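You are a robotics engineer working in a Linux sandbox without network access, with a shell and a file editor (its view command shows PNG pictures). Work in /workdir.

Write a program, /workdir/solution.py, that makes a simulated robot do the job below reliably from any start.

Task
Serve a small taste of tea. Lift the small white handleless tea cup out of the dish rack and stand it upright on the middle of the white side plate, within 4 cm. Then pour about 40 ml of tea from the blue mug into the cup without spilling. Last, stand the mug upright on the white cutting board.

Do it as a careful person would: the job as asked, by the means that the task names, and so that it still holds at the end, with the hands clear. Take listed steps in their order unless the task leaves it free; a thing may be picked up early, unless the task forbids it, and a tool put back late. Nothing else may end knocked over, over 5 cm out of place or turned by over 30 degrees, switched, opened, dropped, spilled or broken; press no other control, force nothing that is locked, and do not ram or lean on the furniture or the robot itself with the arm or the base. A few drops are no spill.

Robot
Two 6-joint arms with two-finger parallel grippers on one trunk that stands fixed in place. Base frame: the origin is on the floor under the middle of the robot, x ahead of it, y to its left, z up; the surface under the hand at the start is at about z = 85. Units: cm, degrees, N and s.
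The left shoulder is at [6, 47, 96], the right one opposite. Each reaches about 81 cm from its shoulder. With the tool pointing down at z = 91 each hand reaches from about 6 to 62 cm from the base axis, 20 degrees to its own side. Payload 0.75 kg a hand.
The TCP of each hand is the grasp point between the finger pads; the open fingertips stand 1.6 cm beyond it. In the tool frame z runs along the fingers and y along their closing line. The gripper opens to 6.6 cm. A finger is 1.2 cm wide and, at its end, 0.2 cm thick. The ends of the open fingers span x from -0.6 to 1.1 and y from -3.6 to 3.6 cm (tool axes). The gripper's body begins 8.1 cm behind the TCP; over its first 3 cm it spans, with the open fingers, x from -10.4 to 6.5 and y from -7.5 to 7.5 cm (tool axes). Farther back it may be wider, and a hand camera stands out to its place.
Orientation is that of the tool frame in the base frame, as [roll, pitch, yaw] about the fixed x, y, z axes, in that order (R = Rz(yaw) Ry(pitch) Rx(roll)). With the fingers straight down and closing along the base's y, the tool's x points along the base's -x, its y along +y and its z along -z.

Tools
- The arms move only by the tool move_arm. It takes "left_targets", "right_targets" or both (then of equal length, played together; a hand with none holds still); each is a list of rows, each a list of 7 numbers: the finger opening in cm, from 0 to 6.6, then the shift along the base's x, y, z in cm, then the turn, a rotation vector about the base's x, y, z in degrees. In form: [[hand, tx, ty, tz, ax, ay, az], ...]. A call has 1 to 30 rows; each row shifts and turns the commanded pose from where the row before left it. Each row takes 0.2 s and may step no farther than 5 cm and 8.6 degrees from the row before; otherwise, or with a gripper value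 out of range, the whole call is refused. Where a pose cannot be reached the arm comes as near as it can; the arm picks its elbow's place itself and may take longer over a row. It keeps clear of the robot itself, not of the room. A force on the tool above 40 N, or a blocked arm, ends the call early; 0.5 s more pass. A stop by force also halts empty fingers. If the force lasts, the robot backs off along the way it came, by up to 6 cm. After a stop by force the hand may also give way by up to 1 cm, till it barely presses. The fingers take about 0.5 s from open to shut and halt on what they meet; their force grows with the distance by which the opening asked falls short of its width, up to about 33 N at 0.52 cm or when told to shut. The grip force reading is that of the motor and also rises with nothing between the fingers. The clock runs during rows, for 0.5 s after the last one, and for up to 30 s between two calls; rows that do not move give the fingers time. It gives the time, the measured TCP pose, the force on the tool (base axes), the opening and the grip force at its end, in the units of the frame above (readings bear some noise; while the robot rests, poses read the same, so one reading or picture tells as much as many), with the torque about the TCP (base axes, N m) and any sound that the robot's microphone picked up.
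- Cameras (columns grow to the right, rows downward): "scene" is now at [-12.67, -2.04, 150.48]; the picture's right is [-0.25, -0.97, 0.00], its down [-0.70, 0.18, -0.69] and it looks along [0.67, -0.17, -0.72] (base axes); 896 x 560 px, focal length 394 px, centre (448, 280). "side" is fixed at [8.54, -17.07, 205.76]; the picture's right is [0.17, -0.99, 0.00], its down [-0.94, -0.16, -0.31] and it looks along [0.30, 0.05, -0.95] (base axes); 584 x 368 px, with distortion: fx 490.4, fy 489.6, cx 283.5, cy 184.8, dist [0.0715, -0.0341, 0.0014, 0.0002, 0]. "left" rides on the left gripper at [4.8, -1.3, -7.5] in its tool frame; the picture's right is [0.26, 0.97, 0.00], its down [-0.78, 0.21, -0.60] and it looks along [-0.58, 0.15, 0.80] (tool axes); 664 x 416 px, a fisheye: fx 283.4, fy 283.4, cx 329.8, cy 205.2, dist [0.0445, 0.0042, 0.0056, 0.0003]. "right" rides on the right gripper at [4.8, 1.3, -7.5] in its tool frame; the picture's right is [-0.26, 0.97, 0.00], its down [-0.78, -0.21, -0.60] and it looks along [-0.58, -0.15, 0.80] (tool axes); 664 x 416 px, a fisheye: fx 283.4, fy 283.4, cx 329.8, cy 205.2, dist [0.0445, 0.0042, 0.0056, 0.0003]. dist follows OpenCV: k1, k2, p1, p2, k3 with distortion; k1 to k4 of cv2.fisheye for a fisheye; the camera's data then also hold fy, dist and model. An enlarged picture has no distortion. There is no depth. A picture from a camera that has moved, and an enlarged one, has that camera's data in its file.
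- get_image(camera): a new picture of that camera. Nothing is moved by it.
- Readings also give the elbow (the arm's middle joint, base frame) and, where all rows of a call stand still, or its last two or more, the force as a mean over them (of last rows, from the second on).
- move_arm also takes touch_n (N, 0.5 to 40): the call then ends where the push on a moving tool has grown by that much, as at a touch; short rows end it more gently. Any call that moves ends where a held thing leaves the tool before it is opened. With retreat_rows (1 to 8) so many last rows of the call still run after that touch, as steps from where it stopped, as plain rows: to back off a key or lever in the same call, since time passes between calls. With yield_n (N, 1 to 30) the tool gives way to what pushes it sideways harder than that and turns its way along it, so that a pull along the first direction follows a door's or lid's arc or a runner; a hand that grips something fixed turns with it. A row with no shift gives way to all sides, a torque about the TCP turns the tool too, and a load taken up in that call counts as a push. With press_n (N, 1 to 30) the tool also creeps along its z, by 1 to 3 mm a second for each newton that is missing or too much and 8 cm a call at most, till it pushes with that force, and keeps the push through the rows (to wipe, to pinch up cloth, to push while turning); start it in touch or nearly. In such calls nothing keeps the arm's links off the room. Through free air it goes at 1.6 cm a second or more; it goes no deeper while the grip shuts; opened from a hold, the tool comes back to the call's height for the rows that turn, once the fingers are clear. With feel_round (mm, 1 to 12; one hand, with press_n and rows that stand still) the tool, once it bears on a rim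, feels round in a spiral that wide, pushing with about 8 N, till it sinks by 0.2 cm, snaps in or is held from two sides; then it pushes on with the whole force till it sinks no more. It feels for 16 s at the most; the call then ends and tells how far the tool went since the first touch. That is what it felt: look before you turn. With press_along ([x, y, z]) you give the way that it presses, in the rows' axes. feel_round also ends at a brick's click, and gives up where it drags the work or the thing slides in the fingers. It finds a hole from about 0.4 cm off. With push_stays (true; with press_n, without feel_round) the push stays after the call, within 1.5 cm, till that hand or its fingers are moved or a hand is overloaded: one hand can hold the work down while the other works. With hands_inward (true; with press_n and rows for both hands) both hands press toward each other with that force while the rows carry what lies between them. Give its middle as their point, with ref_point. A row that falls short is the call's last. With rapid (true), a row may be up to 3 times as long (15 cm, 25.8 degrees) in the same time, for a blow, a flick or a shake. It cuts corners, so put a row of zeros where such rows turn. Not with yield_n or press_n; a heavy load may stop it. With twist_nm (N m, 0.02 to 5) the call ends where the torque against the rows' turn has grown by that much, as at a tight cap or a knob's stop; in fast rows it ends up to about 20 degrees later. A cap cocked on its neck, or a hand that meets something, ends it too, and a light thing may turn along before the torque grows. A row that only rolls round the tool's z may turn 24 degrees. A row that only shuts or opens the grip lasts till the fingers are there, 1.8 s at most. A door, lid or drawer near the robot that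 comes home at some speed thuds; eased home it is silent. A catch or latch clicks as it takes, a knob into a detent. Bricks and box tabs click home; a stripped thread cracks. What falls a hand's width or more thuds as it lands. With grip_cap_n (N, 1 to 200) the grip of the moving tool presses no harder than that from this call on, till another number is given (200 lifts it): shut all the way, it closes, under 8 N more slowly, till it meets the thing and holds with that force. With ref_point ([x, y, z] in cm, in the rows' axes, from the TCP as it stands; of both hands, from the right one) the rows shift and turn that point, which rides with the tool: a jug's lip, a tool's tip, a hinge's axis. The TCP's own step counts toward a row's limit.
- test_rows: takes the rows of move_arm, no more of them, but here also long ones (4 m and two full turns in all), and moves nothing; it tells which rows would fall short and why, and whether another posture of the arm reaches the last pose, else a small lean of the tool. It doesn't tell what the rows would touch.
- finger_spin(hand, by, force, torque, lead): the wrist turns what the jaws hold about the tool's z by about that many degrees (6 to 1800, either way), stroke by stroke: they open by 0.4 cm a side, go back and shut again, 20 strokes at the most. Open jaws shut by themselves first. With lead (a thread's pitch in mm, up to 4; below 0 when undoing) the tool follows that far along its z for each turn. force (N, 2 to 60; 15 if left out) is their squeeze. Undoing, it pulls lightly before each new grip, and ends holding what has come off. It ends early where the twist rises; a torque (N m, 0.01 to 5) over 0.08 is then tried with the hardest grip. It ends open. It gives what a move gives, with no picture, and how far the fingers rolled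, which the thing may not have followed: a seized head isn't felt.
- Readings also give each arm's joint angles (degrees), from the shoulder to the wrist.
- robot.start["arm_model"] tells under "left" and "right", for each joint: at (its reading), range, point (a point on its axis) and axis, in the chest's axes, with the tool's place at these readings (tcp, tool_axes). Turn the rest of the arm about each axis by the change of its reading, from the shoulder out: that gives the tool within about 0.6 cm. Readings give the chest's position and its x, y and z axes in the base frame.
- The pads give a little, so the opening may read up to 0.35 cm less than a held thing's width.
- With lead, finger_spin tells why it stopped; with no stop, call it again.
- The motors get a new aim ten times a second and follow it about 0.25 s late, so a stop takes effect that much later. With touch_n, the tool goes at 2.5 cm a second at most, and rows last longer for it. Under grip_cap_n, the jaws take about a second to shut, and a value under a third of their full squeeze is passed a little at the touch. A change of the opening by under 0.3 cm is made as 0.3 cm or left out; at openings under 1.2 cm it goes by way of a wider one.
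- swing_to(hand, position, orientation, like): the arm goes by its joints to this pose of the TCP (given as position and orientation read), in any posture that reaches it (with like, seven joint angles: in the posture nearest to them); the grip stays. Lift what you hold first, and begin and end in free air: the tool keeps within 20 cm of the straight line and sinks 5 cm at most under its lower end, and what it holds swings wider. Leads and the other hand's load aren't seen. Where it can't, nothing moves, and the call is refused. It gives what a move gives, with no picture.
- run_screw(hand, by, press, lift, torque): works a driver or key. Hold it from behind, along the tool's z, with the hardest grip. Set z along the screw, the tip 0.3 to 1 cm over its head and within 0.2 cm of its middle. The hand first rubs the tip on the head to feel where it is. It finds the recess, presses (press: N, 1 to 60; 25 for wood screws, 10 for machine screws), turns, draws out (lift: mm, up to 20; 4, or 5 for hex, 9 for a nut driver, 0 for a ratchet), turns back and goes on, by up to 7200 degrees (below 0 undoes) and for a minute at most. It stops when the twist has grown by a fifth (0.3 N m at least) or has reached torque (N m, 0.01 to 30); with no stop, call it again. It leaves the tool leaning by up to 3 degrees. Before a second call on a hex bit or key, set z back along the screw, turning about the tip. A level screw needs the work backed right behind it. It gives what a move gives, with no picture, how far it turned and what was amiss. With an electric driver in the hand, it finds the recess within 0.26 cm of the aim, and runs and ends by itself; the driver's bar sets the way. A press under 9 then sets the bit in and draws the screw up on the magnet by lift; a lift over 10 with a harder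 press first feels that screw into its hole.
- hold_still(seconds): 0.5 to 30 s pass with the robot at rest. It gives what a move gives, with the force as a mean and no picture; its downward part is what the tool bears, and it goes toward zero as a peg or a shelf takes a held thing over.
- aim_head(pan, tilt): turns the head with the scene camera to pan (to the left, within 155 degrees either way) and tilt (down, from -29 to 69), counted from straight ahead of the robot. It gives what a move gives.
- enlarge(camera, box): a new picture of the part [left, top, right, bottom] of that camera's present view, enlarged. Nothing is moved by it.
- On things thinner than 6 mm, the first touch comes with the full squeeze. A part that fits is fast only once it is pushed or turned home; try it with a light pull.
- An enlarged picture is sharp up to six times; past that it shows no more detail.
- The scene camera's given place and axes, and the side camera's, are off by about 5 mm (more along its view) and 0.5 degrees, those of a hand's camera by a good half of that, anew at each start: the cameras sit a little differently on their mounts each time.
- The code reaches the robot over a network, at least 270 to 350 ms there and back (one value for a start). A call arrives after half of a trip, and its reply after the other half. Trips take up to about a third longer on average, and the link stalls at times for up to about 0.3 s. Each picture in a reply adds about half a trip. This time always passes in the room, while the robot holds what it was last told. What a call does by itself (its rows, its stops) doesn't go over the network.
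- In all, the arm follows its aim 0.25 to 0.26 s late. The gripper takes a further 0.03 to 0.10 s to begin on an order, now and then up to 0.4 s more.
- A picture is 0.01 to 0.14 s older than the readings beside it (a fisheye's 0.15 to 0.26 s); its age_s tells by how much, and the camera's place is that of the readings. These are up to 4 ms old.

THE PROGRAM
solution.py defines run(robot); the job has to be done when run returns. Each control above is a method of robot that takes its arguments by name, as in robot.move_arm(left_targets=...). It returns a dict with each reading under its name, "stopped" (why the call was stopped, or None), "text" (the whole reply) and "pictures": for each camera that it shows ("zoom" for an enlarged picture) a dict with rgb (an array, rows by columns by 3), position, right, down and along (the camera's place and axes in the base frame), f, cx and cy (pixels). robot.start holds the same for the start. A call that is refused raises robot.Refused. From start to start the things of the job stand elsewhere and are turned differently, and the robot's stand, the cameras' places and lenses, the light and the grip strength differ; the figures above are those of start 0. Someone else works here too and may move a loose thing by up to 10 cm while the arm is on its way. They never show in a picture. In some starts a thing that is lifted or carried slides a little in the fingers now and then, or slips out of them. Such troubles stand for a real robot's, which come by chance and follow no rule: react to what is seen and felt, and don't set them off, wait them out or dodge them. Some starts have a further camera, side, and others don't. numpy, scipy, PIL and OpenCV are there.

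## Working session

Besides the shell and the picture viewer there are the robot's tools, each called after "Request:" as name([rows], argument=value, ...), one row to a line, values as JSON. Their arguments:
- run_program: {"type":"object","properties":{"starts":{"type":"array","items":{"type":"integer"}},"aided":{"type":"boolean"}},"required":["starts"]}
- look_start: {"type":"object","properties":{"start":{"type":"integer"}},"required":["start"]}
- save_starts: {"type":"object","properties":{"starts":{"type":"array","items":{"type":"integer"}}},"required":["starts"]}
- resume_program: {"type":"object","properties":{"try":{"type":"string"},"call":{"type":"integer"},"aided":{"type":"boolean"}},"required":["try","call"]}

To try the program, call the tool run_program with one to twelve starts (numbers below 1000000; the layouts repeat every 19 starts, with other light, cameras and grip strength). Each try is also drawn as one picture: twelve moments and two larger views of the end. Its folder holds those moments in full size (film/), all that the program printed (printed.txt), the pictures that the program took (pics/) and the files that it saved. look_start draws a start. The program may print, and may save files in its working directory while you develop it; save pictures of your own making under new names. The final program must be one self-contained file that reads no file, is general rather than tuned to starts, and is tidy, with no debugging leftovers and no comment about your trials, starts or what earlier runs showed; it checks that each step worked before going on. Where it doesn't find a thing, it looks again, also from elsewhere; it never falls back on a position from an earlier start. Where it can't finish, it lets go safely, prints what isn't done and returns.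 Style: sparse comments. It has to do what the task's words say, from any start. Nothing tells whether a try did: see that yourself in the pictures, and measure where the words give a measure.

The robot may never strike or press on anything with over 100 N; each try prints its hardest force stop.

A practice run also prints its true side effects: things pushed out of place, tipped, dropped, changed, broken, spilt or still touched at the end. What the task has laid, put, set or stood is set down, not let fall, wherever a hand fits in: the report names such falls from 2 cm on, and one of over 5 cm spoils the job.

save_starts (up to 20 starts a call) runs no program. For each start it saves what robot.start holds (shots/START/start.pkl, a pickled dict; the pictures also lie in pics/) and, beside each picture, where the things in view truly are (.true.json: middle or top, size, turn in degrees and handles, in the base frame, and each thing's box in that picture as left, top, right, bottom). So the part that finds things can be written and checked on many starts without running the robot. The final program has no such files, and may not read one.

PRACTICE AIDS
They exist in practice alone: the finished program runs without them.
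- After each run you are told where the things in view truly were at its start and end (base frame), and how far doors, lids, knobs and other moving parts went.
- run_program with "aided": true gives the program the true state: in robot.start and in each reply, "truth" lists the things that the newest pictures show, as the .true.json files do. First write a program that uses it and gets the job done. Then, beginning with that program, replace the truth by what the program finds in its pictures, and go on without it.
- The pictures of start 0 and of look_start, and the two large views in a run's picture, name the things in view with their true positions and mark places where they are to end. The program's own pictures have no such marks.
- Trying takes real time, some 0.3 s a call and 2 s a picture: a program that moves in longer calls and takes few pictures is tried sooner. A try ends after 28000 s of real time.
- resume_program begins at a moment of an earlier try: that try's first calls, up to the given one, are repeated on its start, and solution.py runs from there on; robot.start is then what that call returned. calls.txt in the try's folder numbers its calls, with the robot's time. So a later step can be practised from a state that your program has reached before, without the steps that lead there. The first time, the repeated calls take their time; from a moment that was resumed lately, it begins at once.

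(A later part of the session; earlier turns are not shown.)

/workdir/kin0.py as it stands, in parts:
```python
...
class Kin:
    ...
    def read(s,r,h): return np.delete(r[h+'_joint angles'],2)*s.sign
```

View /tmp/z060.png

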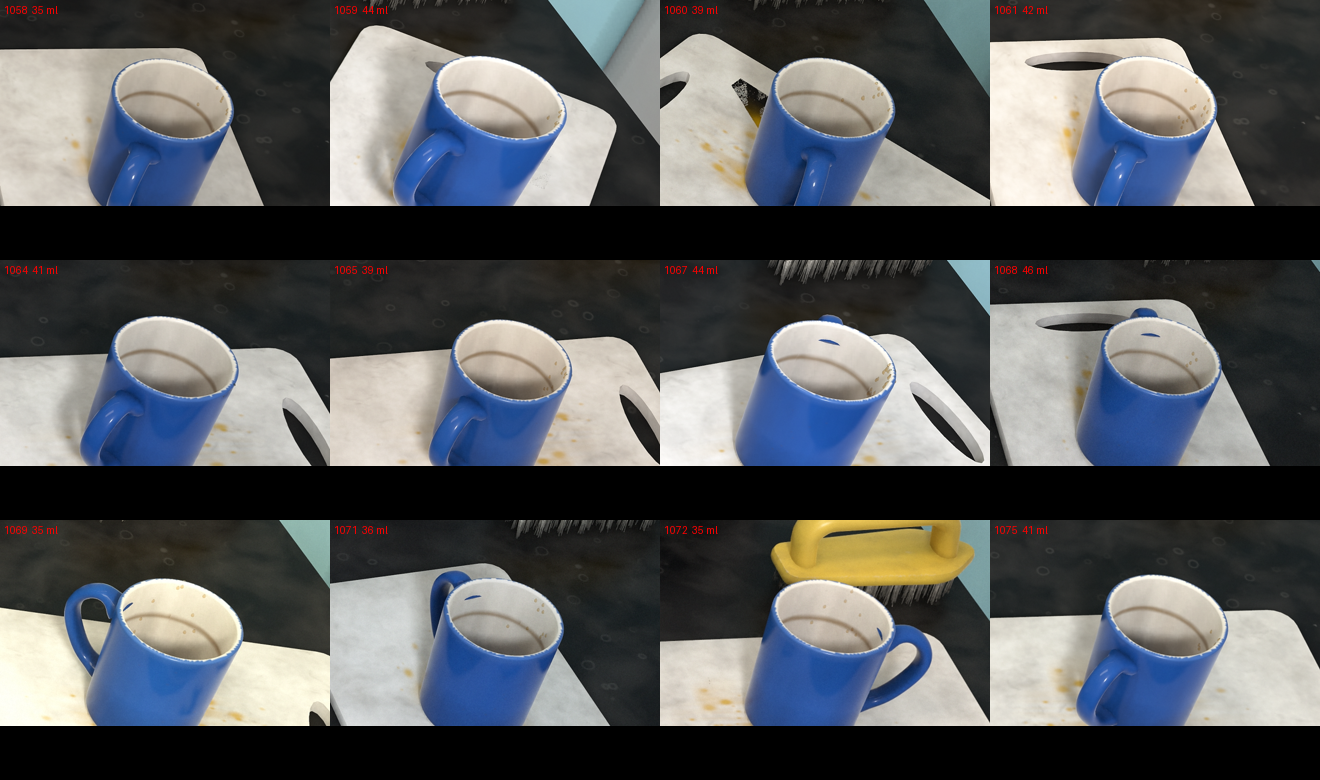

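```bash
cd /workdir && python3 - <<'E'
from PIL import Image, ImageDraw
import glob
ds=sorted(glob.glob('runs/060_start*'))
W,H=330,330
M=Image.new('RGB',(W*4,H*3))
for i,d in enumerate(ds):
    z=sorted(glob.glob(d+'/pics/*_zoom.png'))
    im=Image.open(z[-1]).convert('RGB').crop((168,0,728,560)).resize((W,H),Image.LANCZOS)
    ImageDraw.Draw(im).text((4,4),d[-4:]+' '+open(d+'/printed.txt').read().split('about')[-1][:6],fill=(255,0,0))
    M.paste(im,((i%4)*W,(i//4)*H))
M.save('/tmp/z060.png')
E
sed -n 1,56p solution.py; sed -n 345,420p solution.py; sed -n 1190,1315p solution.py
```

```text
"""Serve a taste of tea: cup from the rack onto the plate, 40 ml from the mug, mug onto the board."""
from contextlib import suppress
from dataclasses import dataclass, replace

import cv2
import numpy as np
from scipy.optimize import brentq, least_squares
from scipy.spatial.transform import Rotation

norm = np.linalg.norm
UP = np.array([0.0, 0.0, 1.0])

COUNTER, COUNTER_THICK = 85.0, 3.0
SERVING = 40.0
LIFT, EDGE_MARGIN = 3.5, 3.2
EMPTY_GAP = 0.1
THINGS = 'edge', 'plate', 'board', 'rack', 'mug', 'cup'
PLATE_RADIUS, PLATE_WELL, PLATE_RIM = 10.0, 0.6, 2.0
BOARD_HALF, BOARD_THICK = np.array([15.0, 9.5]), 1.1
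RACK_HALF, RACK_DEPTH, RACK_SHELF, RACK_RAIL, RACK_TIER = 21.3, 22.0, 4.7, 11.3, 35.0


class Setback(Exception):
    """A step did not work; look again and retry."""


class Overload(Setback):
    """A move was stopped by force."""


@dataclass(frozen=True)
class Kind:
    name: str
    radius: float
    inner: float
    height: float
    depth: float
    pinch: float  # how far below the rim an upright hand grips the wall
    edges: tuple  # circles of the rim as (radius, +1 if it is darker outside, else -1)


CUP = Kind('cup', 3.1, 2.8, 7.0, 6.6, 3.2, ((3.1, 1), (2.8, -1)))
MUG = Kind('mug', 3.9, 3.5, 9.5, 9.1, 3.8, ((3.82, 1),))
HANDLE = np.array([[4.6, 0, -2.0], [6.0, 0, -2.0], [7.0, 0, -3.2], [7.2, 0, -4.6], [6.7, 0, -6.1],
                   [5.7, 0, -7.1], [4.5, 0, -7.4]])


@dataclass
class Place:
    """Where a thing is; for a vessel, the middle of its rim and the way its handle points."""
    at: np.ndarray
    yaw: float = 0.0


# ---------------------------------------------------------------- geometry

    return max(fits, key=lambda fit: fit[2])


def read_tea(pic, kind, rim):
    """Millilitres in a standing vessel from where its far wall turns brown, and whether that line is in sight.

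    Without the line it gives the most that could lie hidden.
    """
    step, eye = 0.03, pic['position']
    depths = np.arange(1.0, kind.depth, step)
    wall = rim + kind.inner * heading(bearing(rim - eye) + np.linspace(-25, 25, 41)) - depths[:, None, None] * UP
    through = eye + (wall - eye) * (rim[2] - eye[2]) / (wall[..., 2:] - eye[2])
    uv = project(pic, wall)
    visible = (apart(through, rim) < kind.inner - 0.12) & (sample(blueness(pic), uv) < 0.05)
    colours, rows = sample(pic['rgb'].astype(np.float32), uv), np.flatnonzero(visible.sum(1) >= 8)
    if not len(rows):
        raise Setback(f'no view into the {kind.name}')
    medians = np.log([np.median(colours[i, visible[i]], 0) + 5 for i in rows])
    red, _, blue = (np.interp(np.arange(rows[-1] + 1), rows, channel) for channel in medians.T)

    def shifted(profile, cm):
        return profile[np.clip(np.arange(len(profile)) + round(cm / step), 0, len(profile) - 1)]
    brown = red - blue
    above = np.median([shifted(brown, -cm) for cm in np.arange(0.25, 0.9, 0.06)], 0)
    below = np.mean([shifted(brown, cm) for cm in np.arange(0.09, 0.25, step)], 0)
    bare = np.maximum(above, np.median(brown[:len(brown) * 2 // 3]))
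    darker = shifted(blue, -0.4) - shifted(blue, -0.05)
    tea = (brown - bare > 0.1) & (below - bare > 0.15) & (darker > 0.19)
    tea &= depths[:len(tea)] > kind.depth - 5  # the mug has a stain ring higher up
    depth = depths[tea.argmax()] - 0.1 if tea.any() else depths[len(brown) - 1] - 0.3
    return np.pi * kind.inner ** 2 * (kind.depth - depth), bool(tea.any())


# ---------------------------------------------------------------- pouring

READY_TILT, SWING_ROWS, HOLD_ROWS = 60.0, 7, 2


def lip_height(tilt):
    """Above the middle of the cup's rim, so that the mug's wall clears that rim."""
    return 1.5 + CUP.radius / np.tan(np.radians(tilt))


def dose_tilts(start, peak, per_row=1):
    """One brisk tip and return: a slow trickle would cling to the mug's wall."""
    u = np.arange(1, SWING_ROWS * per_row + 1) / (SWING_ROWS * per_row)
    rise = u - np.sin(2 * np.pi * u) / (2 * np.pi)
    return start + (peak - start) * np.r_[rise, np.ones(HOLD_ROWS * per_row), 1 - rise]


def dose_volume(tea, peak):
    """Millilitres that one dose takes from a mug with this much tea, as flow over a weir."""
    r, heads, left = MUG.inner, np.linspace(0, 2.5, 26), tea
    stations = (np.arange(24) + 0.5) * MUG.depth / 24
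    for tilt in np.radians(79 + 1.2 * (dose_tilts(READY_TILT, peak, 4) - 79)):
        wet = np.clip((heads[:, None] + stations * np.cos(tilt)) / np.sin(tilt), 0, 2 * r)
        held = (r * r * np.arccos(1 - wet / r) - (r - wet) * np.sqrt(wet * (2 * r - wet))).mean(1) * MUG.depth
        left -= 0.05 * 104 * np.interp(left, held, heads) ** 2.25
    return tea - left


def dose_peak(tea, amount):
    most = 90.0
    if dose_volume(tea, most) <= amount:
        return most
    if dose_volume(tea, READY_TILT) >= amount:
        return READY_TILT
    return brentq(lambda peak: dose_volume(tea, peak) - amount, READY_TILT, most, xtol=0.02)


# ---------------------------------------------------------------- arms

class Arm:
    # Shoulder to wrist; near full stretch the joints' friction reads as a large force.
    REACH, COMFORT = 58.0, 56.8

                return cup, tilt
        raise Setback('the lip would not line up with the cup')

    def dose(self, arm, cup, azimuth, tilt):
        """Pour once, at first well short of the serving, and learn from what arrives."""
        before = self.in_cup
        wanted = np.clip(0.78 * (SERVING - before), 6, 0.6 * SERVING)
        peak = dose_peak(self.in_mug, wanted) + self.lag
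        self.in_cup += wanted
        tilts = READY_TILT, *dose_tilts(READY_TILT, peak - tilt + READY_TILT)
        arm.trace([arm.holds.pouring(cup, azimuth, t) for t in tilts])
        arm.send([np.zeros(6)] * 12)
        if not self.locate_cup():
            raise Setback('the cup is out of sight')
        poured = max(self.in_cup - before, 0.5)
        self.lag = peak - dose_peak(self.in_mug, poured) - 0.3
        self.in_mug -= poured

    def pour(self, arm, grip):
        self.take(arm, grip)
        planner = self.planner(arm)
        _, azimuth, qs = planner.approach(arm.holds, arm.joints)
        self.convey(arm, qs, 0.6)
        before = self.world['cup'].at
        if 'cup' in self.seek(('plate', 'cup')) or apart(before, self.world['cup'].at) > 2 or self.cup_miss() > 3.5:
            raise Setback('the cup is not where it was')
        self.check_held(arm)
        cup = self.world['cup'].at + arm.offset + UP * 0.8
        try:
            for _ in range(5):
                cup, tilt = self.line_up(arm, cup, azimuth)
                self.dose(arm, cup, azimuth, tilt)
                if self.served(3.5):
                    break
        finally:
            if grip := arm.holds:
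                ways = [[planner.standoff(grip, azimuth), behind] for behind in planner.behind(grip, azimuth)]
                arm.run(planner.roomiest(ways, 1.2, grip), 1)
        self.check_held(arm)
        self.put(arm, self.served())

    # ---- order of work

    def cup_miss(self):
        return apart(self.world['cup'].at, self.world['plate'].at)

    def served(self, shortfall=5.5):
        return self.in_cup > SERVING - shortfall

    def remaining(self):
        known = self.world.knows()
        steps = (('the cup on the middle of the plate', known and self.cup_miss() < (3.3 if self.in_cup else 2.7)),
                 ('the tea in the cup', self.served()),
                 ('the mug on the board', known and self.world.on_board(self.world['mug'].at, MUG.radius + 1.5)))
        return [step for step, done in steps if not done]

    def advance(self):
        step = self.remaining()[0]
        if 'plate' in step and self.world.in_rack(self.world['cup'].at):
            self.take_from_rack(self.right)
            self.put(self.right)
        elif 'plate' in step:
            self.transfer(CUP, CUP_GRIPS)
        elif 'tea' in step:
            planner = self.planner(self.left)
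            cost, grip = planner.pinch(MUG, POUR_GRIPS, planner.approach)
            if grip and self.in_mug and all(cost < detour for detour, _ in self.goals(self.left, MUG, False)):
                self.pour(self.left, grip)
            else:
                self.transfer(MUG, MUG_GRIPS, final=False)
        else:
            self.transfer(MUG, MUG_GRIPS)

    def beneath(self, arm):
        """The place right below the held vessel, in the arm's frame."""
        grip = arm.holds
        rim, turn = arm.position + arm.axes @ grip.rim, arm.axes @ grip.axes.T
        height = self.world.rim_height(grip.kind, rim - arm.offset) + arm.offset[2]
        return Place(np.r_[rim[:2], height], bearing(align(turn[:, 2], UP) @ turn[:, 0]))

    def retreat(self, arm):
        """Bring the held vessel over the nearest place where it may be left, no higher than need be."""
        self.check_held(arm)
        planner, grip, below = self.planner(arm), arm.holds, self.beneath(arm)
        if planner.may_stand(grip, below):
            return
        if grip.lean:
            return self.put(arm, grip.kind is CUP or self.served())
        _, goal, qs = planner.carry(grip, planner.refuges(grip.kind, below), arm.joints, (1, LIFT, 6.5, 12))
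        self.convey(arm, qs, 0.6)

    def let_go(self, arm):
        """Set down what the arm holds as soon as that is safe."""
        for _ in range(3):
            try:
                if arm.holds:
                    self.retreat(arm)
                break
            except Setback as setback:
                print('Setback:', setback)
        if grip := arm.holds:
            below, rim = self.beneath(arm), arm.position + arm.axes @ grip.rim
            arm.go([grip.upright(below, rim[2] - below.at[2])], 1, 1, grip.rim, Arm.REACH)
            self.stand(arm, below)


def run(robot):
    job, sure = Job(robot), False
    for rounds_left in range(ROUNDS, -1, -1):
        try:
            for arm in job.arms:
                if arm.holds:
                    job.let_go(arm)
            job.survey()
            sure = not (rounds_left and job.remaining())
            if sure:
                break
            job.advance()
        except (Setback, robot.Refused) as setback:
            print('Setback:', setback)
    if job.remaining():
        print('Not done:', ', '.join(job.remaining()))
    elif sure:
        print(f'Done: about {job.in_cup:.0f} ml in the cup.')
    else:
        print('Not done: the last check of the cup and the mug')
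```

View /tmp/z060.png

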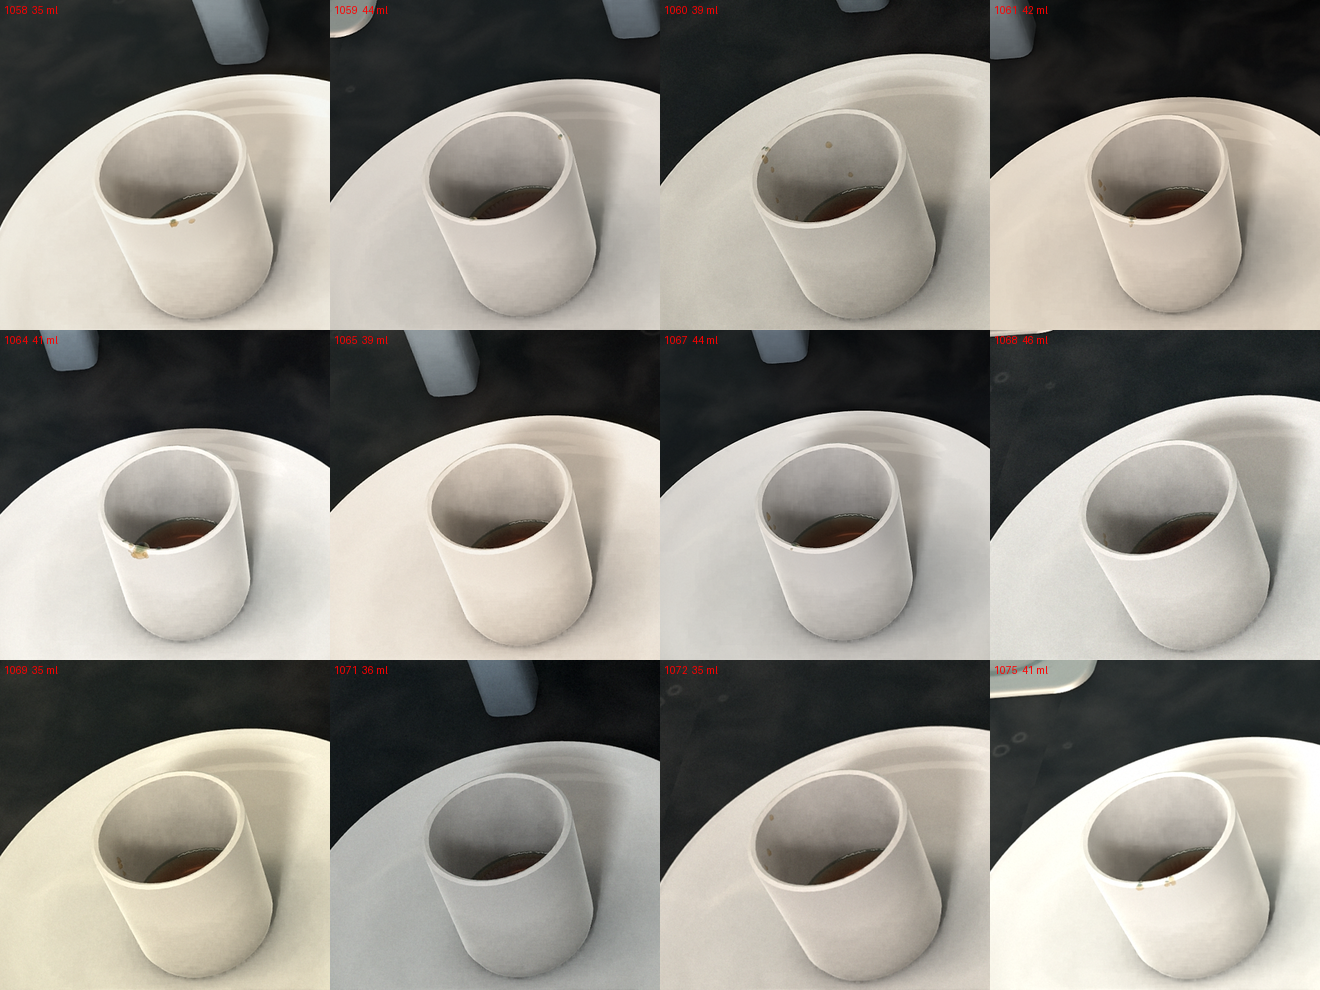

